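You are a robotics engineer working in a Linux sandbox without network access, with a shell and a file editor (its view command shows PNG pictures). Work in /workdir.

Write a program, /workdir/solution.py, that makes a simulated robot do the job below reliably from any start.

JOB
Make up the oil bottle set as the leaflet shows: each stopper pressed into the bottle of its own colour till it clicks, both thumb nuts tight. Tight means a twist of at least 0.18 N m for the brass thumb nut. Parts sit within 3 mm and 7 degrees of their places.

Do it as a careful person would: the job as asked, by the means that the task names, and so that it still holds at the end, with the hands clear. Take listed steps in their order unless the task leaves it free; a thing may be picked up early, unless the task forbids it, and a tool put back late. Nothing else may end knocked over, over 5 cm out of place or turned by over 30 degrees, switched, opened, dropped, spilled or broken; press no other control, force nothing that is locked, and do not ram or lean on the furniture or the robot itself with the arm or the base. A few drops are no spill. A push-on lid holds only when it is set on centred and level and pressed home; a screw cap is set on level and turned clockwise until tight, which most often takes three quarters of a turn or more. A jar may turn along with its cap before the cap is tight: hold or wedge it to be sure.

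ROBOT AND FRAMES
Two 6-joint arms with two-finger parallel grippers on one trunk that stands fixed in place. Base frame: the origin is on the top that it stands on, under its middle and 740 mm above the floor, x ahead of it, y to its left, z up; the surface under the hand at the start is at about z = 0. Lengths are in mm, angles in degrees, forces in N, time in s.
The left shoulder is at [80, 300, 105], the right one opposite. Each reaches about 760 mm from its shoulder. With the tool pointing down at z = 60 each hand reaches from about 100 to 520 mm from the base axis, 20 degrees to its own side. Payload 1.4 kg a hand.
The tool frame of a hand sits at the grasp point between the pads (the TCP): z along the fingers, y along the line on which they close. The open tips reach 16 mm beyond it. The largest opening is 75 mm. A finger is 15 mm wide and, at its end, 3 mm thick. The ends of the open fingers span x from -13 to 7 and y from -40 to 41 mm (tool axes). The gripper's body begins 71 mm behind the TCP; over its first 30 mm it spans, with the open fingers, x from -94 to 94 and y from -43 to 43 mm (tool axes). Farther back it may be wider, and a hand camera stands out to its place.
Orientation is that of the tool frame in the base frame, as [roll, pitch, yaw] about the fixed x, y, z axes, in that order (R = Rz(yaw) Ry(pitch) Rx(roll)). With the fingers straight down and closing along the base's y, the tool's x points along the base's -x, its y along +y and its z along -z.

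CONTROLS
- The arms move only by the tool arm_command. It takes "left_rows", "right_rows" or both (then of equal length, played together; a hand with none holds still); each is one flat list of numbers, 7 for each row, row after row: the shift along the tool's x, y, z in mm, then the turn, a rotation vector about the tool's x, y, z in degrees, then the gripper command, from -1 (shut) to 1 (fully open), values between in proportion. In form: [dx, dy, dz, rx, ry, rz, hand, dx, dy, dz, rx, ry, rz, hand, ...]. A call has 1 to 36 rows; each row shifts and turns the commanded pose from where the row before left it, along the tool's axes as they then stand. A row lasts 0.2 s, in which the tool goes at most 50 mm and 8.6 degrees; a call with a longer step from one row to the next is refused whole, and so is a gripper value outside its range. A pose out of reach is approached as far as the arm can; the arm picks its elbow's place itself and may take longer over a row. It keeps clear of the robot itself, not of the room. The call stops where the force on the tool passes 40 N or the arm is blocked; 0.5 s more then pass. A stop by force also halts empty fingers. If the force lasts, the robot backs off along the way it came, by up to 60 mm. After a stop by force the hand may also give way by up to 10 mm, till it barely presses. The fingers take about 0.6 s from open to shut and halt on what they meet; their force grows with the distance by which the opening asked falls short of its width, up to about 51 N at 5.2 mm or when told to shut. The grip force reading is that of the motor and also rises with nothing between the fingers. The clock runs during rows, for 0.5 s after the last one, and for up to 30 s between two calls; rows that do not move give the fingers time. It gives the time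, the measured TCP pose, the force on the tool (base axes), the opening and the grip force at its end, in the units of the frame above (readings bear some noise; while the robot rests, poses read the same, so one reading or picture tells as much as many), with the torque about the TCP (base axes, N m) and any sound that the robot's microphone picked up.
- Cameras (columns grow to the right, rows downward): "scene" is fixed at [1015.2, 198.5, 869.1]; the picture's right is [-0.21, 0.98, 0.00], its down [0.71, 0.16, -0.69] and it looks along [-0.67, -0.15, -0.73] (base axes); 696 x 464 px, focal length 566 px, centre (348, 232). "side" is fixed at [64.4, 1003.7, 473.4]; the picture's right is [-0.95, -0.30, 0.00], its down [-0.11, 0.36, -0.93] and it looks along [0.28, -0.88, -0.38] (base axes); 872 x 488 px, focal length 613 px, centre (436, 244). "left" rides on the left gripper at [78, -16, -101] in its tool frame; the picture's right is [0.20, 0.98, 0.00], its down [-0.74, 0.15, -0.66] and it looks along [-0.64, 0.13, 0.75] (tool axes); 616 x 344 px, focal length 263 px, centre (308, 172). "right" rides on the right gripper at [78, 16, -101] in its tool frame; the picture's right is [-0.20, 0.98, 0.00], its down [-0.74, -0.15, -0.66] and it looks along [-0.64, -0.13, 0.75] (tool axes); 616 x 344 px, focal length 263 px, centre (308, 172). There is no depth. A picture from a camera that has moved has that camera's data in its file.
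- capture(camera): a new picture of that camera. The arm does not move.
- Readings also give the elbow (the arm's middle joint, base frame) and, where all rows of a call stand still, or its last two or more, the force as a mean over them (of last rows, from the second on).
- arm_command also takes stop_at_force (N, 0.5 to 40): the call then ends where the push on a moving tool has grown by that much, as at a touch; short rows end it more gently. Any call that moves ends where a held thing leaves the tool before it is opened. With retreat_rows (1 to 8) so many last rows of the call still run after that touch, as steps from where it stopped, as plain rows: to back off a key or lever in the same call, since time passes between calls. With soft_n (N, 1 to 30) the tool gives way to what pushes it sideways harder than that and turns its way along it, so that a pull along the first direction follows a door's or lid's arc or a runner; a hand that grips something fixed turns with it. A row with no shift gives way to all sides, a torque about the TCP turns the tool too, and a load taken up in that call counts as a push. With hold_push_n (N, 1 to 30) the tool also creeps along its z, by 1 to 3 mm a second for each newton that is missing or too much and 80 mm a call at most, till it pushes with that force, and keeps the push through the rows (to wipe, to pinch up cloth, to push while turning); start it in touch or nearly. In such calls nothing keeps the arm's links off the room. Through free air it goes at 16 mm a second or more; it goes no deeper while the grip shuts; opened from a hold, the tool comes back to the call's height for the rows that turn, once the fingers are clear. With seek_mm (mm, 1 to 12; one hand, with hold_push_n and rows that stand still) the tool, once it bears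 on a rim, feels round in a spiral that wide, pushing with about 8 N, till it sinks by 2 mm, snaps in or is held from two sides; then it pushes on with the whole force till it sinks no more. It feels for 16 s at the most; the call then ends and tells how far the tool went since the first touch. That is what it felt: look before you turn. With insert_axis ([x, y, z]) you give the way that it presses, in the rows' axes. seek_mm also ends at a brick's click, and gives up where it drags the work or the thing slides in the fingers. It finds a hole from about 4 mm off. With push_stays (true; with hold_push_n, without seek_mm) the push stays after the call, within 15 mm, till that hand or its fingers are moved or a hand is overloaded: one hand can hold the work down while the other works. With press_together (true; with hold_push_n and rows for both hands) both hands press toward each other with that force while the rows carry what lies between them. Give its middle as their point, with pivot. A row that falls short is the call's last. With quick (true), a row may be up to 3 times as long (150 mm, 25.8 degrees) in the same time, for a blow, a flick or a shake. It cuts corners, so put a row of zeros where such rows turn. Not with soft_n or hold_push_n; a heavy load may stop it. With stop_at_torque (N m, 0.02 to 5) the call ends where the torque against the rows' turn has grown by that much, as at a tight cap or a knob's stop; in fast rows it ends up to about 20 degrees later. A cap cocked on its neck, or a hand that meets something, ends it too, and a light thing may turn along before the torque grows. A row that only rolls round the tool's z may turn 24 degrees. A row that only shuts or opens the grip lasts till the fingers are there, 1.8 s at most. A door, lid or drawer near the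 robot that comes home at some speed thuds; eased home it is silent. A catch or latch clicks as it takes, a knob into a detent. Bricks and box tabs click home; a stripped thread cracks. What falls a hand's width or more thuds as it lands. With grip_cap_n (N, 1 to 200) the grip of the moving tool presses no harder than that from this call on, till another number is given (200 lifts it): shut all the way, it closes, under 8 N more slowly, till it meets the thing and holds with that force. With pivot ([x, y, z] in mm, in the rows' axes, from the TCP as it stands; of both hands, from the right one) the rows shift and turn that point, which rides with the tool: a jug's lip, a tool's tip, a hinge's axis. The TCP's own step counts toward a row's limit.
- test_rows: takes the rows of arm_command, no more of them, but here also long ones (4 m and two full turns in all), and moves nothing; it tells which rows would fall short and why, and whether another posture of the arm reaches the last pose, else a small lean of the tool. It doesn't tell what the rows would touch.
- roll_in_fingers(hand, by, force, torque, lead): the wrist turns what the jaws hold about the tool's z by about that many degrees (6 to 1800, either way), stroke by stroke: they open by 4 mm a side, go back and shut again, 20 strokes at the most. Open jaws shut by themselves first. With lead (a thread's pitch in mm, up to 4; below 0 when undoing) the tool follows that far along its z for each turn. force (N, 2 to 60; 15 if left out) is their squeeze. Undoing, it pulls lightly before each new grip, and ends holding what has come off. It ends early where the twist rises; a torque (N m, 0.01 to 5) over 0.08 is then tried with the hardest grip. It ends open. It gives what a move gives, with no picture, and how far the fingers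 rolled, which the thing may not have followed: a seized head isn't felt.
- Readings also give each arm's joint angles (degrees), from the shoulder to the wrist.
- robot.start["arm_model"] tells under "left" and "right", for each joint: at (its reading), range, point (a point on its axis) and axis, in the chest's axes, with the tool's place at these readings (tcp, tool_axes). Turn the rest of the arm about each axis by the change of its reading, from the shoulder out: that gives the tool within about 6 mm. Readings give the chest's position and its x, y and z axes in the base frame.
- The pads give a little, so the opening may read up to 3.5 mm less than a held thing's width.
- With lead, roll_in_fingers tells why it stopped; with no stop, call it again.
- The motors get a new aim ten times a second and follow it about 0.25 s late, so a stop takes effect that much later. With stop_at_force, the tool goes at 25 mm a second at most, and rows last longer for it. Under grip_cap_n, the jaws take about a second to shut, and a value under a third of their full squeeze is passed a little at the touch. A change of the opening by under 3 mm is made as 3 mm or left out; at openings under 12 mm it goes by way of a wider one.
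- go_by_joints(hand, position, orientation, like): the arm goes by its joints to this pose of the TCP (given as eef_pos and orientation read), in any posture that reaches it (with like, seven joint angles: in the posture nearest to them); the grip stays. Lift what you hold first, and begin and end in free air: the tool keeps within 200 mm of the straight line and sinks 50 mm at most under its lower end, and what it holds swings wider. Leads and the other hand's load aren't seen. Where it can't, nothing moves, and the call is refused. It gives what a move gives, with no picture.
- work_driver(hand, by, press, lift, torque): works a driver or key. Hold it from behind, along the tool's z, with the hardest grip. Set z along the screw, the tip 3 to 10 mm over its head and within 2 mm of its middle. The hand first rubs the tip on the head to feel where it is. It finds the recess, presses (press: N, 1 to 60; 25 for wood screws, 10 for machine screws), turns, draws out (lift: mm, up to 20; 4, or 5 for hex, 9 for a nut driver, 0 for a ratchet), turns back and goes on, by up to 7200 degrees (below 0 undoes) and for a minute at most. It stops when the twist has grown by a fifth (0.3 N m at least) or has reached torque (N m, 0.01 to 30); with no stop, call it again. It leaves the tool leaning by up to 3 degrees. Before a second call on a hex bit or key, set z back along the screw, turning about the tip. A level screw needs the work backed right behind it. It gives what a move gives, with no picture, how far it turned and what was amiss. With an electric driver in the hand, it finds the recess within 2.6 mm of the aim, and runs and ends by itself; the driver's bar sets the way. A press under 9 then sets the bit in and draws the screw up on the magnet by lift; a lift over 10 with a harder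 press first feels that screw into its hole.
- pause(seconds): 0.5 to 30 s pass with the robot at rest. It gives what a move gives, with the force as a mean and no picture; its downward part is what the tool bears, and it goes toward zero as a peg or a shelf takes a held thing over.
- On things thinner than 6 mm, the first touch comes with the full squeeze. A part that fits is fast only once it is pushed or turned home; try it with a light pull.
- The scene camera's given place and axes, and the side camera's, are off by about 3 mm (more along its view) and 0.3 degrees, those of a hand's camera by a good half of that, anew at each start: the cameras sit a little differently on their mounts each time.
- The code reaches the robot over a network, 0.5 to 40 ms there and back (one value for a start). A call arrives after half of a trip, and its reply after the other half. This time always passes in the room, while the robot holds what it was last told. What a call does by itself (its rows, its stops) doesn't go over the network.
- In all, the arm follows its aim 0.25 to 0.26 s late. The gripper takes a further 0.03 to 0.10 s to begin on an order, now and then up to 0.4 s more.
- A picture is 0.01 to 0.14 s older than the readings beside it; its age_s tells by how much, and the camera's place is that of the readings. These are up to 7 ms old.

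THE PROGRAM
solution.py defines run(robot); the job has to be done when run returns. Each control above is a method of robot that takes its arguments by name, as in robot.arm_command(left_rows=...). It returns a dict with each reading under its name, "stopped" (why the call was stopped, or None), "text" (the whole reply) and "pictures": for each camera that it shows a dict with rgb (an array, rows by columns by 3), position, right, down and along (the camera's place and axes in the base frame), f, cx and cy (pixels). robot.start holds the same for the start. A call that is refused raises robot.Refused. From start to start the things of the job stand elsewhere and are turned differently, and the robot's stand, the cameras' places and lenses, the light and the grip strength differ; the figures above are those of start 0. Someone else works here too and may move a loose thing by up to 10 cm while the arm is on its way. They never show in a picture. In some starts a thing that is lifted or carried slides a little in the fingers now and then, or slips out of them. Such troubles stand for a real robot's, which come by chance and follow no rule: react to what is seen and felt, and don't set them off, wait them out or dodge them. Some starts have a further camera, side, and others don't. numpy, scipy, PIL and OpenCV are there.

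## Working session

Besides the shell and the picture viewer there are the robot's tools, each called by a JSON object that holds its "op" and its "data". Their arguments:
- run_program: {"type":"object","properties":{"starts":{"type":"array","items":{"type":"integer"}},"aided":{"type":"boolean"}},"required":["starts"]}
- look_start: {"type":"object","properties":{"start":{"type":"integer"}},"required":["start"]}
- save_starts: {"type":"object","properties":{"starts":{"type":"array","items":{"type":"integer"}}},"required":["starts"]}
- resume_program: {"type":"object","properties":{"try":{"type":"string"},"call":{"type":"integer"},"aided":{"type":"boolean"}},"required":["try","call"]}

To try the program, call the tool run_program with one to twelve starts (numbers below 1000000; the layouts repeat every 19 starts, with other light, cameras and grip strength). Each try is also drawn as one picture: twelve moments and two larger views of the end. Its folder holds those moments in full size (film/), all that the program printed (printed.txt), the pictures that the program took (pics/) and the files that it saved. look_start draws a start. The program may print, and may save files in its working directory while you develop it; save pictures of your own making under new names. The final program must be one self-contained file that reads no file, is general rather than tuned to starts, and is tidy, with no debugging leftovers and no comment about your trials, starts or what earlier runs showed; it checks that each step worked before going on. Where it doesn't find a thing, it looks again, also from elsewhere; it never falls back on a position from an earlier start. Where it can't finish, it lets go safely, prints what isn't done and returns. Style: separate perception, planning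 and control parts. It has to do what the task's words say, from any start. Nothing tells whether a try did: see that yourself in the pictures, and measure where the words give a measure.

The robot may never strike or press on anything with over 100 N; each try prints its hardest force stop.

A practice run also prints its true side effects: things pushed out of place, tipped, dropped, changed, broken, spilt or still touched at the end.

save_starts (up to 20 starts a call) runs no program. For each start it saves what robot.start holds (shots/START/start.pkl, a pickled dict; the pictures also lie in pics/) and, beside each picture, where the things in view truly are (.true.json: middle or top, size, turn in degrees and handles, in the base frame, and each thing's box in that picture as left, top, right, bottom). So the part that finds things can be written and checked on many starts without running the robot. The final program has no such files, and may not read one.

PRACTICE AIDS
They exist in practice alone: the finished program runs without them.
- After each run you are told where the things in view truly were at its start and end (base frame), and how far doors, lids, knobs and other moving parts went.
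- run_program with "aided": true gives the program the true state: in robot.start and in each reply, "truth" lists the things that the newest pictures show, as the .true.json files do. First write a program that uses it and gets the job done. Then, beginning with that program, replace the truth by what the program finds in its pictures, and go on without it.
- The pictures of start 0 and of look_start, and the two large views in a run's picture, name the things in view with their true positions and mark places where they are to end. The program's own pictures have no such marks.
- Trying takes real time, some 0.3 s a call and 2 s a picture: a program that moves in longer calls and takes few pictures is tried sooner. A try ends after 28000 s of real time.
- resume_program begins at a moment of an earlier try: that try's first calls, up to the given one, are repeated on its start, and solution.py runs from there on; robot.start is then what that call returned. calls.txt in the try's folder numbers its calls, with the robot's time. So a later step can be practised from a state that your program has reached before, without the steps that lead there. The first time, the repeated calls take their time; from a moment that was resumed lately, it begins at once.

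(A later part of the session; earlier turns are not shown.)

```bash
cd /workdir; cat src/g_quest.py src/h_control.py
```

```text
# ======================================================================
# Planning: grasps and seats
# ======================================================================
POINTING_DOWN = frame(np.diag([-1.0, 1.0, -1.0]))


def holding(point, tilt, depth, spin=0):
    """The tool's pose in a thing's axes, when a point of the thing lies so deep between the pads.
    It is spun about the thing's z and tilted about the line on which the fingers close (above
    zero lifts the camera's side)."""
    return (shift(*point) @ turn(2, spin * RAD) @ POINTING_DOWN @ turn(1, tilt * RAD)
            @ shift(1, 0, -depth))


class Grasps:
    """The ways to hold a kind of thing.

    spare: the gap on each side of it while the fingers are open.
    lift: how far the hand goes straight up from it."""

    def __init__(self, kind, width, spare, lift, depth, points, spins, tilts, cost):
        self.kind, self.spare, self.lift = kind, spare, lift
        self.turns = turn(2, np.arange(kind.turns) * 2 * np.pi / kind.turns)
        self.tools, self.costs, self.widths = np.zeros((0, 4, 4)), np.zeros(0), np.zeros(0)
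        body = hand_balls(1, width + 2 * spare)
        for point, spin, tilt in itertools.product(points, spins, tilts):
            tool = holding(point, tilt, depth, spin)
            if (kind.distance(carry(tool, body[:, :3])) - body[:, 3]).min() > min(spare - 1, 4):
                self.add(tool, cost(point, tilt), width)

    def add(self, tool, cost, width):
        self.tools = np.concatenate([self.tools, tool[None]])
        self.costs, self.widths = np.r_[self.costs, cost], np.r_[self.widths, width]


@functools.cache
def grasps_of(name):
    kind, sort = KINDS[name], name.split()[-1]
    tilts = range(-50, 31, 5)

    def upright(point, tilt):
        return (tilt / 35) ** 2 + (min(tilt + 15, 0) / 16) ** 2

    if sort == "divider":
        points = [(x, 0, 50) for x in (-48, -44, -40, -36, -20, 20, 36, 40, 44, 48)]
        return Grasps(kind, 2 * kind.halves[0, 1], 8, 26, 6, points, [0], tilts[2:],
                      lambda point, tilt: (tilt / 30) ** 2 + (point[0] / 35) ** 2)
    if sort == "bottle":
        return Grasps(kind, 23.6, 8, 34, 2, [(0, 0, 114)], range(0, 90, 15), tilts[::2], upright)
    if sort == "collar":
        return Grasps(kind, 39.8, 6, 24, 8, [(0, 0, 7.5)], [0], tilts, upright)
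    if sort == "nut":
        return Grasps(kind, 25, 7, 24, 8, [(0, 0, 11)], [0], tilts,
                      lambda point, tilt: (tilt / 50) ** 2)
    if sort == "handle":
        points = [(x, 0, 7) for x in (-30, 0, 30)]
        return Grasps(kind, 22, 7, 24, 7, points, [0], range(-50, 41, 5),
                      lambda point, tilt: (tilt / 50) ** 2 + (point[0] / 40) ** 2)
    if sort == "stopper":
        grasps = Grasps(kind, 26.2, 7, 30, 6, [(0, 0, 8)], [0], range(-150, 151, 6),
                        lambda point, tilt: min(((tilt + 20) / 50) ** 2, 3))
        for end in (-1, 1):
            grasps.add(shift(z=1) @ turn(0, end * np.pi / 2) @ shift(1, 0, -7), 5, 34)
        return grasps
    points = [(x, y, 34) for x in (-45, -24, 24, 45) for y in (-62.5, 62.5)]
    return Grasps(kind, 11, 8, 34, 2, points, [0], tilts,
                  lambda point, tilt: (tilt / 40) ** 2 + (point[0] / 30) ** 2)


def stand_costs(space, tools, lift, least=1):
    """How awkward it is to bring the tool straight down to these poses from so high above."""
    costs = np.full(tools.shape[:-2], np.inf)
    open_to = (tools[..., 2, 2] < -0.15) & (np.abs(tools[..., 2, 1]) < 0.6)
    tools, heights = tools[open_to], np.linspace(0, lift, int(lift / 25) + 2)
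    joints = space.arm.joints_to(moved(tools, heights[:, None, None] * UP))
    room = joint_room(joints).min(0)
    clearance = np.where(room > (0.9 + 0.3 * least) * RAD, FAR, -99.0)
    for level in joints:
        left = clearance > least
        clearance[left] = np.minimum(clearance[left], space.clearance(level[left]))
    costs[open_to] = np.where(clearance > least, 12 * np.exp(-clearance.clip(-9) / 5)
                              + 12 * np.exp(-room.clip(0) / (2.5 * RAD)) + 14 * tools[:, 2, 1] ** 2, np.inf)
    return costs


class Seat:
    """Where a thing of some name belongs: a pose in its support's axes, or on the table.

    gates: the heights over that pose at which it has to find its way into something.
    play: how far it may be off sideways there.
    early: how far above that pose the fingers have to let it go.
    beside: other things that help to see where it is."""

    def __init__(self, name, support, pose, gates=(), play=3.0, early=0, beside=()):
        self.name, self.support, self.pose, self.beside = name, support, pose, beside
        self.gates, self.play, self.early = gates, play, early
        self.lift = max(gates, default=20) + 5
        self.holder, self.fast = None, False

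    def place(self, layout=None):
        """The seated thing's pose in the room."""
        if self.support is None:
            return self.pose
        return (layout[self.support] if layout else self.support.where()) @ self.pose

    def lowest(self, layout=None):
        return moved(self.place(layout), self.early * UP)


CELLS = {"black": (29.5, 30), "green": (-29.5, 30), "blue": (29.5, -30), "white": (-29.5, -30)}


def seats_of(world):
    """The seats in the order of the leaflet; the caddy's label faces along its -y."""
    caddy, bottles = world["caddy"], [world[colour + " bottle"] for colour in COLOURS]
    return [Seat("pale divider", caddy, shift(z=9), [36], 0.4, 14),
            Seat("dark divider", caddy, shift(z=9) @ turn(2, np.pi / 2), [56, 36, 28], 0.6),
            *[Seat(colour + " bottle", caddy, shift(*CELLS[colour], 9), [56, 36], 1.5)
              for colour in COLOURS],
            *[Seat("collar", bottle, shift(z=94.5), [33.5], 1.2, 4) for bottle in bottles],
            *[Seat(colour + " stopper", bottle, shift(z=128), [16], 1.2)
              for colour, bottle in zip(COLOURS, bottles)],
            Seat("handle", caddy, shift(z=184.2), [25], 0.8),
            *[Seat("nut", caddy, shift(x, 0, 203), [6.2], 0.4, 0, [world["handle"]]) for x in STUDS]]


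# ======================================================================
# Planning: which arm takes what where
# ======================================================================
Move = collections.namedtuple("Move", "cost arm thing hold width spare seat")
NO_MOVE = Move(np.inf, *[None] * 6)
NARROW = 3.5
DETOUR = 9.0


def cheapest(moves):
    return min(moves, key=lambda move: move.cost, default=NO_MOVE)


def is_loose(thing):
    """Whether a thing is one of the parts that may stand anywhere on the table."""
    return thing.name.split()[-1] in ("bottle", "collar", "nut", "stopper")


class Planner:
    """Plans on a layout: the things' poses, as they are or as they might be."""

    def __init__(self, world, layout=None, reserved=()):
        self.world, self.arms, self.reserved = world, list(world.arms.values()), list(reserved)
        self.layout = layout or {thing: thing.where() for thing in world.things if thing.met}

    def after(self, thing, pose):
        return Planner(self.world, {**self.layout, thing: pose}, self.reserved)

    def obstacles(self, but=None):
        return [(thing.kind, pose) for thing, pose in self.layout.items()
                if thing is not but and but not in thing.carriers()]

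    def space(self, arm, opening, but=None, company=False):
        """An arm's room among all things but one, the other arm being parked; in company, with
        that thing in the hand and the other arm where it is."""
        load = (but.kind, but.pose) if company and but else None
        return Space(self.world, arm, self.obstacles(but), opening, load, company)

    def stands(self, arm, thing, pose, lift, spare, usable=True, least=1):
        """For each way to hold a thing at a pose: the least cost, and the tool in its axes."""
        grasps = grasps_of(thing.name)
        holds = grasps.turns[None] @ grasps.tools[:, None]
        costs = np.full(holds.shape[:2], np.inf)
        for width in set(grasps.widths[usable & (grasps.widths > 0)]):
            chosen = usable & (grasps.widths == width)
            costs[chosen] = stand_costs(self.space(arm, width + 2 * spare, thing),
                                        pose @ holds[chosen], lift, least)
        return costs.min(1), holds[np.arange(len(holds)), costs.argmin(1)]

    def picks(self, arm, thing):
        """The costs, holds and spare openings for picking a thing up, narrow in a tight place."""
        grasps, pose = grasps_of(thing.name), self.layout[thing]
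        costs, holds = self.stands(arm, thing, pose, grasps.lift, grasps.spare)
        tight, others = self.stands(arm, thing, pose, grasps.lift, NARROW, costs > 8, -1.5)
        narrow = tight + 4 < costs
        return (np.where(narrow, tight + 4, costs) + grasps.costs + 3 * thing.fumbles[arm],
                np.where(narrow[:, None, None], others, holds),
                np.where(narrow, NARROW, grasps.spare))

    def settings(self, arm, thing, seat, usable=True):
        """The cost of seating a thing, for each way to hold it."""
        return self.stands(arm, thing, seat.lowest(self.layout), seat.lift - seat.early, NARROW,
                           usable)[0]

    def direct(self, thing, seat, picks=None):
        """The best move by which one arm takes a thing to a seat."""
        moves = []
        for arm in self.arms:
            costs, holds, spares = picks[arm] if picks else self.picks(arm, thing)
            costs = costs + self.settings(arm, thing, seat, np.isfinite(costs))
            best = costs.argmin()
            moves.append(Move(costs[best], arm, thing, holds[best],
                              grasps_of(thing.name).widths[best], spares[best], seat))
        return cheapest(moves)

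    def spots(self, thing, centre, count):
        """Free seats on the table for a thing, well apart, those near a place first."""
        places = np.mgrid[130:481:20, -440:441:20, 12:13].reshape(3, -1).T
        room = np.min([kind.distance(carry(inverse(pose), places))
                       for kind, pose in self.obstacles(thing) + self.reserved], 0)
        room -= np.linalg.norm(thing.kind.bounds[:, :2], axis=1).max()
        feet = cdist(places[:, :2], [(60, 300), (60, -300), (-60, 0)]).min(1)
        costs = np.linalg.norm(places[:, :2] - centre, axis=1) / 60 + 14 * np.exp(-room / 22)
        costs[(room < 12) | (feet < 190)] = np.inf
        rests = thing.kind.rests
        yaws = np.arange(0, 360 / (1 if len(rests) > 1 else thing.kind.turns), 30) * RAD
        poses = [turn(2, yaw) @ rest for yaw in yaws for rest in rests]
        seats = []
        while len(seats) < count * len(poses) and np.isfinite(costs.min()):
            place = places[costs.argmin()]
            costs += 4 * ramp(np.linalg.norm(places - place, axis=1), 110, 0) + 9 * (places == place).all(1)
            seats += [Seat(thing.name, None, shift(*place[:2]) @ pose) for pose in poses]
        return seats

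    def onward(self, thing, seat):
        """A function that tells the cost of taking a thing from a spot to its seat."""
        grasps = grasps_of(thing.name)
        ends = {arm: self.settings(arm, thing, seat) + grasps.costs for arm in self.arms}

        def cost(spot):
            return min((end + self.stands(arm, thing, spot.pose, grasps.lift, grasps.spare,
                                          np.isfinite(end))[0]).min() for arm, end in ends.items())
        return cost

    def relay(self, thing, seat, centre=(300, 0)):
        """The best move that sets a thing on the table where it is easier to take to its seat."""
        picks, best = {arm: self.picks(arm, thing) for arm in self.arms}, NO_MOVE
        least = min(costs.min() for costs, _, _ in picks.values())
        if not np.isfinite(least):
            return best
        onward = self.onward(thing, seat) if seat else lambda spot: 0
        spots = self.spots(thing, centre, 10)
        for k, spot in enumerate(spots):
            if k > 0.3 * len(spots) and best.cost < least + DETOUR + 13:
                break
            move = self.direct(thing, spot, picks)
            cost = move.cost + DETOUR + 3 * k / len(spots)
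            if cost < best.cost:
                best = cheapest([best, move._replace(cost=cost + onward(spot))])
        return best

    def next_move(self, things, seat):
        best = cheapest([self.direct(thing, seat) for thing in things])
        if best.cost > DETOUR + 5:
            best = cheapest([best] + [self.relay(thing, seat) for thing in things])
        return best

    def setting(self, arm, thing, seat, least=-3):
        """The cost of seating a thing as it is held, and the best turn about its own z."""
        turns = grasps_of(thing.name).turns
        costs = stand_costs(self.space(arm, arm.opening + 2 * NARROW, thing),
                            seat.lowest() @ turns @ inverse(thing.pose), seat.lift - seat.early, least)
        return costs.min(), turns[costs.argmin()]

    def regrip(self, thing):
        """The best move that takes hold of a thing where it is."""
        moves = []
        for arm in self.arms:
            costs, holds, spares = self.picks(arm, thing)
            best = costs.argmin()
            moves.append(Move(costs[best], arm, thing, holds[best],
                              grasps_of(thing.name).widths[best], spares[best], None))
        return cheapest(moves)

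    def swing(self, nut):
        """The move that takes hold of a nut on its stud for the longest clockwise stroke,
        and the angle of that stroke."""
        angles, best = np.arange(72) * 5 * RAD, (NO_MOVE, 0)
        for arm, tilt in itertools.product(self.arms, (-25, -30, -35, -40, -45)):
            holds = turn(2, -angles) @ holding((0, 0, 11.5), tilt, 9)
            space, tools = self.space(arm, 37, nut), self.layout[nut] @ holds
            costs = stand_costs(space, moved(tools, -2 * UP), 6, 2)
            for start in np.flatnonzero(np.isfinite(stand_costs(space, tools, 24))):
                count = np.argmin(np.roll(np.isfinite(costs), -start))
                cost = np.roll(costs, -start)[:count].sum() / max(count, 1) / 3 + 200 / (count + 0.1)
                if count > 3 and cost + 3 * nut.fumbles[arm] < best[0].cost:
                    best = (Move(cost + 3 * nut.fumbles[arm], arm, nut, holds[start], 25, 6, None),
                            angles[count - 1])
        return best

    def resting_place(self, arm, thing, seat=None):
        """A spot on the table for a held thing, from where it can go on to its seat; or None."""
        onward = self.onward(thing, seat) if seat else lambda spot: 0
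        spots = self.spots(thing, (300, 60 * arm.side), 10)
        costs = np.array([self.setting(arm, thing, spot, 1)[0] for spot in spots])
        costs = [cost + min(onward(spot), 50) if np.isfinite(cost) else cost
                 for cost, spot in zip(costs, spots)]
        return spots[np.argmin(costs)] if np.isfinite(min(costs, default=np.inf)) else None

    def outlook(self, seats, reach, limit=np.inf):
        """How awkward it will be to fill these seats.  reach: each arm's costs of picking
        up each thing."""
        planner, total, spare = self, 0.0, list(reach)
        for seat in seats:
            things = [thing for thing in spare if thing.name == seat.name]
            if things and total < limit:
                thing, grasps = things[0], grasps_of(seat.name)
                spare.remove(thing)
                relayed = grasps.costs + DETOUR + (0 if is_loose(thing) else np.inf)
                if "stopper" in seat.name:
                    relayed[np.abs(grasps.tools[:, 2, 2]) > np.cos(40 * RAD)] = np.inf
                total += min(60, *[(planner.settings(arm, thing, seat) + np.minimum(costs, relayed)).min()
                                   for arm, costs in reach[thing].items()])
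                planner = planner.after(thing, seat.place(planner.layout))
        return total

    def in_the_way(self, pose, margin):
        """The things that would be closer than a margin to the caddy at this pose."""
        ground = carry(pose, np.mgrid[-94:95:23.5, -68:69:17, 6:7].reshape(3, -1).T)
        return [thing for thing, place in self.layout.items() if thing.name != "caddy"
                and thing.kind.distance(carry(inverse(place), ground)).min() < margin]

    def caddy_stands(self, count):
        """Poses for the caddy that promise to suit both arms, and what has to make way there."""
        x, y, yaw = np.mgrid[210:421:20, -200:181:20, 0:180:10].reshape(3, -1)
        costs = 0
        for arm in self.arms:
            askew = np.abs(wrapped(yaw - np.arctan2(y - 300 * arm.side, x - 60) / RAD, 180))
            far = np.hypot(x - 60, y - 300 * arm.side)
            costs += np.minimum((np.maximum(far - 340, 0) / 35) ** 2 + (np.minimum(far - 270, 0) / 25) ** 2
                                + ((askew - 45) / 14) ** 2, 16)
        backs = inverse(frame(None, np.c_[x, y, 0 * x]) @ turn(2, yaw * RAD))
        for thing, pose in self.layout.items():
            if thing.name not in ("caddy", "leaflet") and not thing.carriers():
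                points = carry(backs, carry(pose, thing.kind.balls[:, :3]))[..., :2]
                gap = np.linalg.norm(np.maximum(np.abs(points) - (94, 68), 0), axis=-1)
                gap = (gap - thing.kind.balls[:, 3]).min(1)
                costs += ramp(gap, 45, 15) * 4 if is_loose(thing) else ramp(gap, 60, 15) * 4 + 99 * (gap < 15)
        for _ in range(count):
            best = costs.argmin()
            costs += 5 * ramp(np.hypot(np.hypot(x - x[best], y - y[best]),
                                       3 * wrapped(yaw - yaw[best], 180)), 90, 0)
            pose = inverse(backs[best])
            yield pose, self.in_the_way(pose, 16)

    def better_stand(self, seats):
        """A seat on the table to which the caddy should be moved first; None if it stands well."""
        caddy = self.world["caddy"]
        parts = [thing for thing in self.layout if thing.name in [seat.name for seat in seats]]
        alone = Planner(self.world, {thing: pose for thing, pose in self.layout.items()
                                     if thing is not caddy})
        reach = {thing: {arm: alone.picks(arm, thing)[0] for arm in self.arms} for thing in parts}
        best, least = None, self.outlook(seats, reach) - DETOUR
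        picks = {arm: self.picks(arm, caddy) for arm in self.arms}
        for pose, blockers in self.caddy_stands(14):
            cleared = Planner(self.world, {**self.layout, **{thing: shift(z=-999) for thing in blockers}})
            moves = [cleared.direct(caddy, Seat("caddy", None, pose), picks)]
            total = moves[0].cost + DETOUR * len(blockers)
            if total < least and all(is_loose(thing) for thing in blockers):
                if np.cos(yaw_of(pose) - yaw_of(self.layout[caddy])) < 0:
                    pose = pose @ turn(2, np.pi)
                total += cleared.after(caddy, pose).outlook(seats, reach, least - total)
                if total < least:
                    best, least = Seat("caddy", None, pose), total
        return best

    def viewpoint(self, arm, points, near, distance, opening=75, held=None, lowest=0):
        """Joint angles not far from `near` at which the hand's camera sees these points well."""
        random = np.random.default_rng(self.world.pictures_taken)
        joints = near + random.normal(size=(6000, 6)) / JOINT_WEIGHTS * random.uniform(0, 0.5, (6000, 1))
        joints = joints[joint_room(joints) > 2 * RAD]
        camera, tools = self.world.cameras[arm.name], arm.tool_at(joints)
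        backs = inverse(tools @ camera.pose)
        seen = carry(backs, points.mean(0))
        costs = (2 * joint_distance(joints, near) + 9 * (tools[:, 2, 3] < lowest)
                 + 2 * np.abs(np.log(np.linalg.norm(seen, axis=1) / distance))
                 + 3 * np.linalg.norm((unit(seen) - unit((0, -0.1, 1))) * (0.6, 1, 1), axis=1))
        space = self.space(arm, opening, held)
        if held:
            space = Space(self.world, arm, self.obstacles(held), opening, (held.kind, held.pose), False)
        if space.most_lean:
            costs += 9 * (space.lean(joints) > space.most_lean - 3 * RAD)
        best = np.argsort(costs)[:250]
        best = best[space.clearance(joints[best]) > 32][:25]
        lens = camera.lens(opening)
        others = [thing for thing, pose in self.layout.items()
                  if np.median(thing.kind.distance(carry(inverse(pose), points))) > 2]
        for k in best:
            shown = carry(backs[k], points)
            things = [(thing.kind, inverse(camera.pose) @ held.pose if thing is held
                       else backs[k] @ self.layout[thing]) for thing in others]
            costs[k] += 6 * (1 - np.mean(lens.shows(shown) & unhidden(shown, things)))
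        return joints[best[costs[best].argmin()]] if len(best) else None
# ======================================================================
# Control: driving the arms
# ======================================================================
STICKING = np.array([0.18, 0.3, 0.25, 0.3, 0.25, 0.22]) * RAD
FADING = (2.2, -2.0, 1.7, -1.45, 1.2, -1.0, 0.8, -0.55, 0.3, 0)


class Setback(Exception):
    """A step went wrong in a way that a new attempt may mend."""


class Hand:
    """Drives one arm through joint angles, given as its readings should show them.

    The joints stick and trail their command, so fine moves shake them a little and lead them
    by the lag that was last seen."""

    def __init__(self, robot, world, arm):
        self.robot, self.world, self.arm = robot, world, arm
        self.aim, self.width, self.lag = arm.reading.copy(), 75.0, np.zeros(6)
        self.weight, self.sounds = 0.0, []

    def joints(self):
        return joints_for(self.arm.side, self.arm.reading)

    def command(self):
        return joints_for(self.arm.side, self.aim)

    def send(self, joints, width=None, **options):
        """Plays commanded joint angles, one set a row; tells whether all rows were played."""
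        self.width = float(np.clip(self.width if width is None else width, 0, 75))
        rows = []
        for aim in tool_pose(self.arm.side, np.array(joints)):
            size = np.linalg.norm(step_between(self.aim, aim).reshape(2, 3), axis=1)
            for left in range(int(max(size / (8.4 * RAD, 49))) + 1, 0, -1):
                step = step_between(self.aim, aim) / left
                angles, way = (step[:3] / RAD).round(2), step[3:].round(1)
                rows.append([*way, *angles, self.width / 37.5 - 1])
                self.aim = nudged(self.aim, np.r_[angles * RAD, way])
        for first in range(0, len(rows), 36):
            flat = np.ravel(rows[first:first + 36]).tolist()
            reply = self.robot.arm_command(**{self.arm.name + "_rows": flat}, **options)
            self.world.read(reply)
            self.sounds += re.findall(r"\w+", str(reply.get("heard", "")))
            say(*[line for line in reply["text"].split("\n") if "heard" in line or "stopped" in line or "out of reach" in line])
            if reply["stopped"]:
                self.aim = self.arm.reading.copy()
                raise Setback("the %s arm was %s" % (self.arm.name, reply["stopped"]))
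            if "out of reach" in reply["text"]:
                self.anchor(reply)
                return False
        return True

    def anchor(self, reply):
        """Makes the command known again, after the robot has cut some rows short."""
        name, self.aim = self.arm.name, self.arm.reading.copy()
        try:
            self.world.read(self.robot.go_by_joints(
                hand=name, position=list(reply[name + "_eef_pos"]),
                orientation=list(reply[name + "_orientation"]),
                like=list(reply[name + "_joint angles"])))
        except self.robot.Refused:
            say("anchor refused")

    def led(self, joints, push=0.0, twist=0.0):
        """The command that holds these angles against the load's weight, and there pushes down
        and twists clockwise."""
        force, torque = np.multiply.outer(push - self.weight, UP), np.multiply.outer(twist, UP)
        return joints + self.lag - giving_way(self.arm.side, joints, force, torque)

    def travel(self, path, width=None, pace=1.0):
        """Goes briskly through waypoints, easing into each."""
        rows, start = [], self.command()
        for end in self.led(np.asarray(path)):
            poses = tool_pose(self.arm.side, np.linspace(start, end, 12))
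            steps = np.linalg.norm(step_between(poses[:-1], poses[1:]).reshape(-1, 2, 3), axis=2)
            count = int(17 / pace * (steps / (8 * RAD, 44)).max()) + 2
            part = np.linspace(0, 1, count + 1)[1:, None]
            rows += list(start + (end - start) * part ** 2 * (3 - 2 * part))
            start = end
        return self.send(rows + rows[-1:], width)

    def settle(self, target, width=None, strength=1.0):
        """Goes the short way to joint angles in free air and shakes the joints into place."""
        goal = self.led(target)
        way = np.where(goal > self.command(), 1, -1)
        count = int(joint_distance(target, self.joints()) / (1.5 * RAD))
        rows = list(np.linspace(self.command(), goal, count + 1)[1:])
        rows += [goal + way * STICKING * size for size in FADING if abs(size) <= 2.2 * strength]
        if self.send(rows, width):
            self.lag += 0.3 * np.clip(target - self.joints(), -0.4 * RAD, 0.4 * RAD)

    def glide(self, targets, width=None, shake=1.3, push=0.0, twist=0.0):
        """Goes through joint angles, one set a row, keeping the joints from sticking."""
        signs = (-1) ** (np.arange(len(targets))[:, None] + np.array([0, 0, 1, 0, 0, 1]))
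        goals = self.led(targets, push, twist)
        rows = list(goals + signs * STICKING * shake)
        tail = [goals[-1] + signs[-1] * STICKING * shake * size for size in (-0.7, 0.4, 0)]
        return self.send(rows + (tail if shake else rows[-1:]), width)

    def grip(self, width, force=200):
        return self.send([self.command()] * (4 if width or force == 200 else 6), width, grip_cap_n=force)
```

```bash
cd /workdir; cat src/j_job.py
```

```text
# ======================================================================
# Control: moving about, taking and setting down
# ======================================================================
def about(point, covariance, pose):
    """A covariance of steps about a point in the tool's axes, in the axes of a held thing."""
    change = adjoint(inverse(pose) @ shift(*point))
    return change @ covariance @ change.T


class Worker:
    """One arm with its hand and camera, and the simple things that it can do."""

    def __init__(self, robot, world, arm, crew):
        self.world, self.arm, self.crew = world, arm, crew
        self.hand, self.low = Hand(robot, world, arm), False
        self.origin = self.width = None

    def load(self):
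        return next((thing for thing in self.world.known() if thing.parent is self.arm), None)

    def go(self, goal, width=None):
        """Goes to joint angles by a free way, after the other arm has parked."""
        for other in self.crew.values():
            if other is not self:
                other.park()
        self.move(goal, width)

    def park(self):
        if joint_distance(self.arm.joints, parking(self.arm.side)) > 3 * RAD:
            self.move(parking(self.arm.side))

    def move(self, goal, width=None):
        thing, opening = self.load(), max(self.arm.opening, width or 0)
        space = Planner(self.world).space(self.arm, opening, thing, True)
        way = find_way(space, self.hand.joints(), goal) if joint_room(goal) > -0.5 * RAD else None
        if way is None:
            raise Setback("no free way for the %s arm" % self.arm.name)
        self.hand.travel(way, width, 0.7 if thing else 1.0)

    def over(self, tool, least, most):
        """The joint angles that hold the tool as high over a pose as is handy."""
        joints = self.arm.joints_to(moved(tool, np.linspace(most, least, 8)[:, None] * UP))
        return joints[np.argmax(np.minimum(joint_room(joints), 1.5 * RAD))]

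    def line(self, tool, start, end, step):
        """The joint angles, a row apart, on an upright line through a tool pose."""
        heights = np.linspace(start, end, int(abs(end - start) / step) + 2)[1:]
        joints = self.arm.joints_to(moved(tool, heights[:, None] * UP))
        joints = joints[joint_room(joints) > -1.5 * RAD]
        if not len(joints):
            raise Setback("that is out of the %s arm's reach" % self.arm.name)
        return within_range(joints, 0.3 * RAD)

    def hover(self, tool, height):
        self.hand.settle(self.line(tool, height + 1, height, 9)[-1])

    def rise(self, least, most, width=None):
        """Lifts the tool straight up."""
        tool, self.low = self.arm.where(), False
        top = self.arm.tool_at(self.over(tool, least, most))[2, 3] - tool[2, 3]
        self.hand.glide(self.line(tool, 0, np.nan_to_num(top, nan=least), 6), width, 0.8)

    def sight(self, *things, nudges=(0, 3, 10), everywhere=False):
        """Looks at things through the hand's camera, and through the others if it misses one.
        Gives those that none has seen."""
        missed = set(things)
        for name in sorted(self.world.cameras, key=lambda name: name != self.arm.name):
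            if name == self.arm.name or (missed or everywhere) and self.world.faces(name, things[-1]):
                fits = self.world.look(name, *things, extras=max(0, 3 - len(things)), nudges=nudges)
                missed -= {thing for thing, fit in zip(things, fits) if fit}
        return missed

    def view(self, points, near, distance, lowest=0):
        """Takes the hand's camera to where it sees these points; tells whether it could."""
        held = self.load()
        goal = Planner(self.world).viewpoint(self.arm, points, near, distance,
                                             self.arm.opening if held else 75, held, lowest)
        if goal is not None:
            self.go(goal, None if held else 75)
        return goal is not None

    def examine(self, thing, near):
        """Has a close look at a thing from a little way off these joint angles."""
        if not self.view(thing.points(), near, 170 + thing.kind.size / 2):
            return
        world, family = self.world, [*thing.carriers(), thing]
        if len(family) == 1 and thing.kind.size < 150:
            fit = world.look(self.arm.name, thing, nudges=(0, 3, 10))[0]
            if world.recheck(world.picture, thing, fit) or fit is None:
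                return
        elif thing not in self.sight(*family, nudges=(0, 3, 12, 45)):
            return
        elif not self.sight(*family[:-1], thing) - {thing} and thing.kind.size > 100:
            world.lose(thing)
        raise Setback("the %s isn't where it was" % thing.name)

    def reach(self, move):
        """Brings the open fingers round a thing; gives the tool's pose in the thing's axes."""
        arm, thing, hand = self.arm, move.thing, self.hand
        lift, first = grasps_of(thing.name).lift, thing.where()

        def tool():
            spin = yaw_of(inverse(thing.where()) @ first) if thing.kind.turns == 4 else 0
            return thing.where() @ turn(2, spin) @ move.hold

        self.go(self.over(tool(), lift, lift + 20), move.width + 2 * move.spare)
        for attempt in range(4):
            if thing in self.sight(*thing.carriers()[-1:], thing):
                raise Setback("the %s isn't where it was" % thing.name)
            if attempt and np.linalg.norm((tool() - arm.where())[:2, 3]) < 1.5:
                break
            self.hover(tool(), lift - 4)
        self.low, self.width = True, move.width
        hand.glide(self.line(tool(), lift - 4, 0, 4), shake=1.0)
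        self.world.look(arm.name, thing, extras=1)
        if np.linalg.norm((tool() - arm.where())[:3, 3]) > 1.5:
            hand.settle(self.line(tool(), 1, 0, 9)[-1], strength=0.7)
        if np.linalg.norm((tool() - arm.where())[:3, 3]) > 4.5:
            thing.fumbles[arm] += 1
            raise Setback("the %s hand doesn't get to the %s" % (arm.name, thing.name))
        return inverse(thing.where()) @ tool()

    def take(self, move):
        """Picks a thing up."""
        thing, lift = move.thing, grasps_of(move.thing.name).lift
        self.grasp(thing, self.reach(move))
        self.hand.weight = thing.kind.weight
        self.rise(lift, lift + 15)
        self.check_hold(thing)

    def grasp(self, thing, hold):
        """Shuts the fingers, which centre the thing and turn it square to them."""
        before = self.world.belief.between(self.arm, thing)[0]
        self.origin = thing.parent, thing.pose, thing.freedom
        self.hand.grip(0)
        say("gripped", thing.name, "opening", self.arm.opening, "off", step_between(inverse(hold), before) * DEG)
        spins = thing.kind.turns > 2 and abs(hold[2, 1]) < 0.5
        if spins:
            hold = turn(2, yaw_of(inverse(before) @ inverse(hold))) @ hold
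        step = step_between(np.eye(4), before @ hold) * (0, 1, 0, 1, 0, 1)
        pose = nudged(np.eye(4), step) @ inverse(hold)
        doubt = about((0, 0, 6), spread((0.8, 2, 0.8), (1.2, 0.5, 1.2)), pose)
        thing.put(self.arm, pose, doubt + spread((0, 0, 3 * spins), 0),
                  about((0, 0, 6), spread((0.2, 1.5, 0.2), (0.7, 0.1, 0.7)), pose))

    def holds(self):
        return -4.5 < self.arm.opening - self.width < 5

    def check_hold(self, thing, *others, everywhere=False):
        """Measures a held thing in the fingers, and other things beside it."""
        if not self.holds():
            raise Setback("the %s isn't in the fingers" % thing.name)
        missed = self.sight(*others, thing, nudges=(0, 2, 7), everywhere=everywhere)
        if others and set(others) <= missed:
            raise Setback("the %s isn't where it was" % others[-1].name)

    def open_up(self):
        self.hand.weight = 0.0
        self.hand.glide(self.hand.joints()[None], shake=0.7)
        self.hand.grip(self.width + 2 * NARROW + 1)

    def let_go(self, thing, seat, spin):
        """Opens the fingers and notes the thing as lying in a seat."""
        self.open_up()
        pose = seat.pose @ spin
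        loose = sliding(pose, 60 * seat.play / thing.kind.size, seat.play)
        tipping = level_spread(pose, (0.3, 0.3, 0), (0.3, 0.3, 0.6))
        if seat.support is None:
            self.world.belief.hand_over(thing, None)
            change = step_between(pose, thing.pose)
            turned = np.arctan2(dot(change[:3], pose[2, :3]), 1)
            pose = frame(turn(2, turned)[:3, :3] @ pose[:3, :3], (*thing.pose[:2, 3], pose[2, 3]))
            thing.put(None, pose, loose + tipping * 0.1, sliding(pose, 50 / thing.kind.size))
        else:
            thing.put(seat.support, pose, loose + tipping, loose + 2 * tipping)
        seat.holder = thing

    def withdraw(self):
        """Makes ready for a new attempt: notes what has left the fingers and lifts the hand."""
        thing = self.load()
        if thing and not self.holds():
            self.hand.weight = 0.0
            thing.fumbles[self.arm] += 1
            parent, pose, freedom = self.origin
            if parent and np.linalg.norm((parent.where() @ pose - thing.where())[:2, 3]) < 15:
                thing.put(parent, pose, 9 * freedom, freedom)
            else:
                self.world.lose(thing)
                thing.pose = moved(thing.pose, -UP * (thing.pose[2, 3] - 12))
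        if self.low:
            if not self.load():
                self.open_up()
            self.rise(30, 65)

    def press(self):
        """Presses down what the fingers hold, harder stroke by stroke; tells whether it clicked."""
        stroke = np.array([0.25, 0.5, 0.75, 0.92, 1, 1, 1, 0.7, 0.35, 0])
        joints = np.tile(self.hand.joints(), (len(stroke), 1))
        for force in (11, 15, 19, 23, 27, 31):
            self.hand.sounds = []
            self.hand.glide(joints, shake=0.5, push=force * stroke)
            say("  pressed", force, self.hand.sounds, self.arm.reading[:3, 3], self.arm.force)
            if {"snap", "click"} & set(self.hand.sounds):
                return True
        return False

    def screw(self, move, span):
        """Turns a nut down its stud, the hand swinging round it; tells whether it came tight."""
        arm, hand, nut, world = self.arm, self.hand, move.thing, self.world
        angles = np.linspace(0, span, int(span / (7.5 * RAD)) + 2)

        def stroke():
            return within_range(arm.joints_to(nut.where() @ turn(2, -angles) @ move.hold))

        self.reach(move)
        for count in range(int(12 * 2 * np.pi / span)):
            hand.grip(0, 12)
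            if not self.holds():
                raise Setback("the nut isn't in the fingers")
            hand.glide(stroke()[1:], shake=0.4, push=1.5)
            say("  stroke", count, "T %.2f" % arm.torque[2], "F", arm.force, "nut", nut.pose[:3, 3], arm.opening)
            twist = arm.torque[2]
            hand.grip(move.width + 2 * move.spare)
            nut.pose = nut.pose @ shift(z=-span / (2 * np.pi))
            world.belief.loosen(nut, spread(0, (0.05, 0.05, 0.3)))
            hand.glide(stroke()[-2::-1], shake=0.8)
            if nut in self.sight(world["caddy"], world["handle"], nut, nudges=(0, 3)):
                raise Setback("the nut isn't where it was")
            if np.linalg.norm((nut.where() @ move.hold - arm.where())[:3, 3]) > 1.5:
                hand.settle(stroke()[0], strength=0.7)
            if twist > 0.14:
                return finish_nut(self, move, stroke)
        return False


class Insertion:
    """Brings a held thing down into its seat, by eye and by feel."""

    def __init__(self, worker, thing, seat, spin):
        self.worker, self.arm, self.hand = worker, worker.arm, worker.hand
        self.thing, self.seat, self.spin = thing, seat, spin
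        self.supports = [*seat.support.carriers(), seat.support, *seat.beside] if seat.support else []

    def goal(self):
        return self.seat.place() @ self.spin

    def tool(self):
        return self.goal() @ inverse(self.thing.pose)

    def above(self):
        return self.worker.over(self.tool(), self.seat.lift, self.seat.lift + 18)

    def look(self, everywhere=False):
        """Measures how far the thing is off sideways, at worst, and how high it is."""
        self.worker.check_hold(self.thing, *self.supports, everywhere=everywhere)
        points = self.thing.points()
        off = points - carry(self.goal() @ inverse(self.thing.where()), points)
        say("   miss", step_between(self.goal(), self.thing.where()) * DEG, "F", self.arm.force)
        return np.linalg.norm(off[:, :2], axis=1).max(), off[:, 2].mean()

    def lower(self, start, end, step, **options):
        self.hand.glide(self.worker.line(self.tool(), start, end, step), **options)

    def align(self, height):
        for _ in range(3):
            self.worker.hover(self.tool(), height)
            if self.look()[0] < self.seat.play + 0.5:
                break

    def feel(self, height, radius, phase):
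        """Rubs the thing lightly round a spiral where it bears on a rim."""
        part = np.linspace(0, 1, 33)
        angle = phase + 2 * np.pi * (1.2 + radius / 2) * part ** 0.7
        offsets = np.c_[np.cos(angle), np.sin(angle), 0 * part] * radius * part[:, None] ** 0.6
        twist = np.sin(17 * part) * 2 * radius / self.thing.kind.size * (self.thing.kind.turns < 24)
        tools = moved(self.goal() @ turn(2, twist) @ inverse(self.thing.pose), offsets + height * UP)
        joints = self.arm.joints_to(tools)
        usable = joint_room(joints) > 0
        if usable.any():
            self.hand.glide(joints[usable], shake=1.0, push=np.minimum(part * 20, 2.0)[usable])

    def note_inside(self):
        """Tells the filter that the thing is within its play of the seat, sideways."""
        support, belief = self.seat.support, self.thing.belief
        pose = belief.between(support, self.thing)[0]
        pose[:2, 3] = self.seat.pose[:2, 3]
        belief.observe(support, self.thing, pose,
                       np.diag([0, 0, 0, 1, 1, 0]) / (0.3 + 0.7 * self.seat.play) ** 2)

    def pass_gate(self, gate, height):
        """Gets the thing past one rim, from a height over it; gives the height that it reaches."""
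        for attempt in range(6):
            if not gate + 3 < height < gate + 9:
                self.lower(height, gate + 4, 5)
            if attempt or gate == self.seat.gates[0]:
                self.align(gate + 4)
            self.lower(gate + 4, max(gate - 9, -2), 1.3)
            self.arm.strain(1.5)
            height = self.look()[1]
            if height > gate - 3:
                height = self.look(everywhere=True)[1]
                self.feel(height - 1, min(2 + attempt, 5), 2.4 * attempt)
                self.arm.strain(1.5)
                height = self.look()[1]
                say("  felt")
            say("  gate", gate, "height %.1f" % height)
            if height < gate - 3:
                self.note_inside()
                return height
        raise Setback("the %s doesn't go in" % self.thing.name)

    def carry_out(self):
        """Gives the height over the seat at which the thing comes to rest."""
        self.worker.go(self.above())
        height = self.look(everywhere=bool(self.supports))[1]
        self.worker.low = True
        for gate in self.seat.gates:
            height = self.pass_gate(gate, height)
        self.lower(height, self.seat.early - 2, 3.5)
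        self.arm.strain(1.5)
        return self.look()[1]
```

```bash
cd /workdir; cat src/k_flow.py; cat dev/pj.py dev/exp.py dev/dbg.py dev/cfg.py dev/ed.py dev/lib.py solution.py
```

```text
# ======================================================================
# Control: the job as a whole
# ======================================================================
class Job:
    """Fills the seats in the leaflet's order and mends what goes wrong on the way."""

    def __init__(self, robot):
        self.world = World(robot)
        self.crew = {}
        self.crew.update({arm: Worker(robot, self.world, arm, self.crew)
                          for arm in self.world.arms.values()})
        self.seats, self.label_votes = seats_of(self.world), 0.0

    def unfold(self):
        """Lifts both hands clear of the table, whatever stands on it."""
        for arm, worker in self.crew.items():
            joints = worker.hand.joints() - (0, 25 * RAD, 0, 0, 0, 0)
            worker.hand.travel([joints, parking(arm.side)])

    def inspect(self, name):
        picture = self.world.inspect(name)
        if self.world["caddy"].found and abs(self.label_votes) < 1.9:
            self.label_votes += self.world.label_votes(picture)

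    def look_round(self):
        for name in sorted(self.world.cameras, key=lambda name: name in SIDES):
            self.inspect(name)

    def look_at(self, points, distance):
        """Inspects some points from well above, through the nearer hand's camera."""
        place = points.mean(0)
        for worker in sorted(self.crew.values(), key=lambda worker: (
                bool(worker.load()), -worker.arm.side * place[1])):
            near = np.array([np.arctan2(place[1] - 300 * worker.arm.side, max(place[0] - 60, 60)),
                             (np.hypot(place[0] - 60, place[1] - 300 * worker.arm.side) - 380) / 400,
                             0.1, -0.4, 0, 0])
            if worker.view(points, near, distance, 200):
                return self.inspect(worker.arm.name)

    def search(self, wanted, views):
        """Looks where the table is least known, until none of the wanted things is missing."""
        for _ in range(views):
            if not wanted():
                break
            say("search", [thing.name for thing in self.world.things if not thing.found])
            points = self.world.unseen_place()
            self.look_at(points, 330)
            self.world.coverage += 0.1 * (cdist(GROUND, points).min(1) < 50)

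    def survey(self):
        """Finds all things, and tells the caddy's front from its back."""
        world, caddy = self.world, self.world["caddy"]
        self.look_round()
        self.search(lambda: any(not thing.found for thing in world.things), 6)
        for side in (-1, 1) * 2:
            if caddy.found and abs(self.label_votes) < 1.9:
                self.look_at(carry(caddy.where(), corners((-40, 75 * side, 20), (40, 90 * side, 30))), 280)
        if abs(self.label_votes) < 0.5:
            raise Setback("the caddy's label hasn't been seen")
        if self.label_votes < 0:
            world.belief.recast(caddy, turn(2, np.pi))
        self.label_votes = np.inf

    def spares(self, name):
        """The known things of a name that haven't been seated."""
        return [thing for thing in self.world.known()
                if thing.name == name and all(seat.holder is not thing for seat in self.seats)]

    def fetch(self, plan):
        """Plans a move, has a close look at its thing, plans anew and picks the thing up."""
        move = plan()
        for _ in range(3):
            if not np.isfinite(move.cost):
                break
            worker, thing = self.crew[move.arm], move.thing
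            lift, seen = grasps_of(thing.name).lift, thing.where()
            worker.examine(thing, worker.over(seen @ move.hold, lift, lift + 20))
            if move.seat.support or np.abs(step_between(seen, thing.where()) / ([0.1] * 3 + [8] * 3)).max() > 1:
                move = plan()
            if move.arm is worker.arm and move.thing is thing:
                say("==", thing.name, worker.arm.name, "%.1f" % move.cost, "to", move.seat.support and move.seat.support.name, move.seat.pose[:3, 3], "hold", step_between(np.eye(4), move.hold @ inverse(POINTING_DOWN)) * DEG)
                worker.take(move)
                return worker, thing, move.seat
        raise Setback("no way found to take the next part to its place")

    def deliver(self, worker, thing, seat):
        """Sets a held thing into a seat; on the table instead if it can't be reached as it is held."""
        cost, spin = Planner(self.world).setting(worker.arm, thing, seat)
        if seat.support and np.isfinite(cost):
            worker.examine(seat.support, Insertion(worker, thing, seat, spin).above())
            cost, spin = Planner(self.world).setting(worker.arm, thing, seat)
        if not np.isfinite(cost):
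            return self.put_aside(worker, thing, seat if seat.support else None)
        insertion = Insertion(worker, thing, seat, spin)
        height = insertion.carry_out()
        say("  down %.1f" % height)
        grasps = grasps_of(thing.name)
        try:
            seat.fast = bool(seat.support) and "stopper" in thing.name and worker.press()
        finally:
            worker.let_go(thing, seat, spin)
        worker.rise(grasps.lift, grasps.lift + 20)
        fit = self.world.look(worker.arm.name, *thing.carriers(), thing, extras=0)[-1]
        say("released", thing.name, fit and round(fit.matched, 2), step_between(seat.pose @ spin, thing.pose) * DEG)
        if seat.support is None:
            self.world.recheck(self.world.picture, thing, fit)

    def put_aside(self, worker, thing, seat=None):
        spot = Planner(self.world).resting_place(worker.arm, thing, seat)
        if spot is None:
            raise Setback("no place found to put down the %s" % thing.name)
        self.deliver(worker, thing, spot)

    def carrier(self):
        return next(((worker, worker.load()) for worker in self.crew.values() if worker.load()), None)

    def place_caddy(self):
        """Moves the caddy to where both arms can work on it, if need be."""
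        caddy, left = self.world["caddy"], [seat for seat in self.seats if not seat.holder]
        if self.carrier() and self.carrier()[1] is not caddy:
            self.put_aside(*self.carrier())
        stand = Planner(self.world).better_stand(left)
        if stand is None:
            return
        say("stand", stand.pose[:3, 3], yaw_of(stand.pose) / RAD)
        for thing in Planner(self.world).in_the_way(stand.pose, 16):
            reserved = [(caddy.kind, stand.pose)]
            self.deliver(*self.fetch(lambda: Planner(self.world, None, reserved).relay(
                thing, None, (300, 170 * np.sign(thing.middle()[1] - stand.pose[1, 3])))))
        if self.carrier():
            self.deliver(*self.carrier(), stand)
        else:
            self.deliver(*self.fetch(lambda: Planner(self.world).direct(caddy, stand)))

    def fill(self, seat):
        """Brings a thing into a seat, by way of the table if need be."""
        for _ in range(4):
            if seat.holder:
                return
            if self.carrier():
                worker, thing = self.carrier()
                if thing.name == seat.name:
                    self.deliver(worker, thing, seat)
                else:
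                    self.put_aside(worker, thing)
                continue
            self.search(lambda: not self.spares(seat.name) or not self.world["caddy"].found, 8)
            self.deliver(*self.fetch(lambda: Planner(self.world).next_move(self.spares(seat.name), seat)))
        if not seat.holder:
            raise Setback("the %s isn't in its place yet" % seat.name)

    def fasten(self, seat):
        """Screws a seated nut tight, or presses a seated stopper home."""
        thing, planner = seat.holder, Planner(self.world)
        move, span = planner.swing(thing) if seat.name == "nut" else (planner.regrip(thing), 0)
        if not np.isfinite(move.cost):
            raise Setback("no way found to get at the %s" % thing.name)
        say("== fasten", thing.name, move.arm.name, "%.1f" % move.cost, span / RAD)
        worker = self.crew[move.arm]
        worker.examine(thing, worker.over(thing.where() @ move.hold, 24, 44))
        if span:
            seat.fast = worker.screw(move, span)
        else:
            worker.reach(move)
            worker.hand.grip(0)
            seat.fast = worker.holds() and worker.press()
        worker.withdraw()
        if not seat.fast:
            thing.fumbles[move.arm] += 1
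            raise Setback("the %s isn't fast" % thing.name)

    def recover(self):
        for worker in self.crew.values():
            worker.withdraw()
        for name in self.world.cameras:
            if name not in SIDES:
                self.inspect(name)
        for worker in self.crew.values():
            worker.park()
        self.look_round()

    def attempt(self, step, *arguments):
        """Does a step, again after a setback."""
        for tries in range(6):
            try:
                if tries:
                    self.recover()
                return step(*arguments)
            except Setback as setback:
                print("Setback:", setback)
                say("SETBACK", setback)
        raise Setback("gave up")

    def perform(self):
        self.unfold()
        self.attempt(self.survey)
        self.attempt(self.place_caddy)
        for seat in self.seats:
            self.attempt(self.fill, seat)
            if seat.name.endswith(("stopper", "nut")) and not seat.fast:
                self.attempt(self.fasten, seat)
from dbg import *
import traceback
exec(open('/workdir/dev/cfg.py').read())
exec(open('/workdir/dev/exp.py').read())
def run(robot):
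    robot=wrap(robot)
    if STATE: job=load_state(STATE,robot)
    else:
        job=Job(robot);S['w']=job.world;job.unfold();job.attempt(job.survey)
        if MOVE: save_state(job,'s');job.attempt(job.place_caddy)
    S['job']=job
    for i in STEPS:
        save_state(job,str(i));seat=job.seats[i]
        try:
            job.attempt(job.fill,seat)
            if seat.name.endswith(("stopper", "nut")) and not seat.fast: save_state(job,str(i)+'f');job.attempt(job.fasten,seat)
        except Setback as e: say('FAILED',i,e);break
    for w in job.crew.values(): w.park()
    for c in job.world.cameras: robot.capture(camera=c)
def finish_nut(k,move,stroke):
    arm,hand,nut=k.arm,k.hand,move.thing
    hand.grip(0);a=0
    for i in range(40):
        a+=2*RAD
        hand.glide(arm.joints_to(nut.where()@turn(2,np.array([-a]))@move.hold),shake=.4,push=1.5)
        say('   twist %.0f T %.2f'%(a/RAD,arm.torque[2]),'yaw %.1f'%(yaw_of(arm.reading)/RAD),arm.force,hand.sounds)
        if arm.torque[2]>(.35 if not S.get('second') else 1.6) or 'crack' in hand.sounds: break
    S['second']=1;hand.grip(37);return True
lib.finish_nut=finish_nut
from dv import *
import lib,os
from rec import Recorder
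T0=time.time();S={'w':None,'r':None}
def fm(a): return '['+' '.join('%.1f'%v for v in a)+']' if isinstance(a,np.ndarray) else str(a)
def say(*a):
    if not a: return
    with open('say.txt','a') as f: f.write('%d #%d p%d '%(time.time()-T0,S['r'].n,S['w'].pictures_taken if S['w'] else 0)+' '.join(fm(x) for x in a)+'\n')
lib.say=say;lib.DEG=DEG
_look=World.look
def look(s,name,*focus,**k):
    S['w']=s;r=_look(s,name,*focus,**k);p=s.picture;os.makedirs('ov',exist_ok=True);it=[]
    for t,f in zip(focus,r):
        T=s.belief.between(p.camera,t)[0];it.append((Contour(p,t.kind.shape,T,s.scenery(p,[t])),T,(0,255,255) if f else (255,0,0)))
    im=overlay(p,it,2);cv2.putText(im,'p%d '%s.pictures_taken+' '.join('%s %s'%(t.name,'%.2f'%f.matched if f else f) for t,f in zip(focus,r)),(5,22),0,.7,(255,255,0),2)
    cv2.imwrite('ov/%d.jpg'%s.pictures_taken,im[...,::-1],[1,85]);return r
World.look=look
def wrap(robot):
    S['r']=Recorder(robot);return S['r']
def save_state(k,name):
    r=k.world.robot;k.world.robot=None;pic=k.world.__dict__.pop('picture',None)
    for h in k.crew.values(): h.hand.robot=None
    kinds=[t.kind for t in k.world.things]
    for t in k.world.things: t.kind=None
    pickle.dump(k,open(f'state_{r.n}_{name}.pkl','wb'))
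    for t,x in zip(k.world.things,kinds): t.kind=x
    k.world.robot=r;k.world.picture=pic
    for h in k.crew.values(): h.hand.robot=r
def load_state(path,r):
    k=pickle.load(open(path,'rb'));k.world.robot=r;r.n=int(os.path.basename(path).split('_')[1]);S['w']=k.world;k.world.picture=None
    for t in k.world.things: t.kind=KINDS[t.name]
    for h in k.crew.values(): h.hand.robot=r
    return k
def tr(key):
    return [(t['centre'],t['yaw'],t['tilt']) for t in S['r'].truth or [] if key in t['name']]
STATE=None;MOVE=True;STEPS=range(17)
def sub(f,a,b,n=1):
    f='/workdir/src/'+f if '/' not in f else f
    s=open(f).read();assert s.count(a)>=1,(f,a);open(f,'w').write(s.replace(a,b) if n==0 else s.replace(a,b,n))
def between(f,a,b,new):
    """replace from a (inclusive) up to b (exclusive; None = end)"""
    f='/workdir/src/'+f if '/' not in f else f
    s=open(f).read();i=s.index(a);j=len(s) if b is None else s.index(b,i+len(a));open(f,'w').write(s[:i]+new+s[j:])
import glob,os
os.environ['OPENBLAS_NUM_THREADS']='1'
for _f in sorted(glob.glob('/workdir/src/[a-z]_*.py')): exec(compile(open(_f).read(),_f,'exec'))
import sys; sys.path.insert(0,'/workdir/dev')
from pj import run
```

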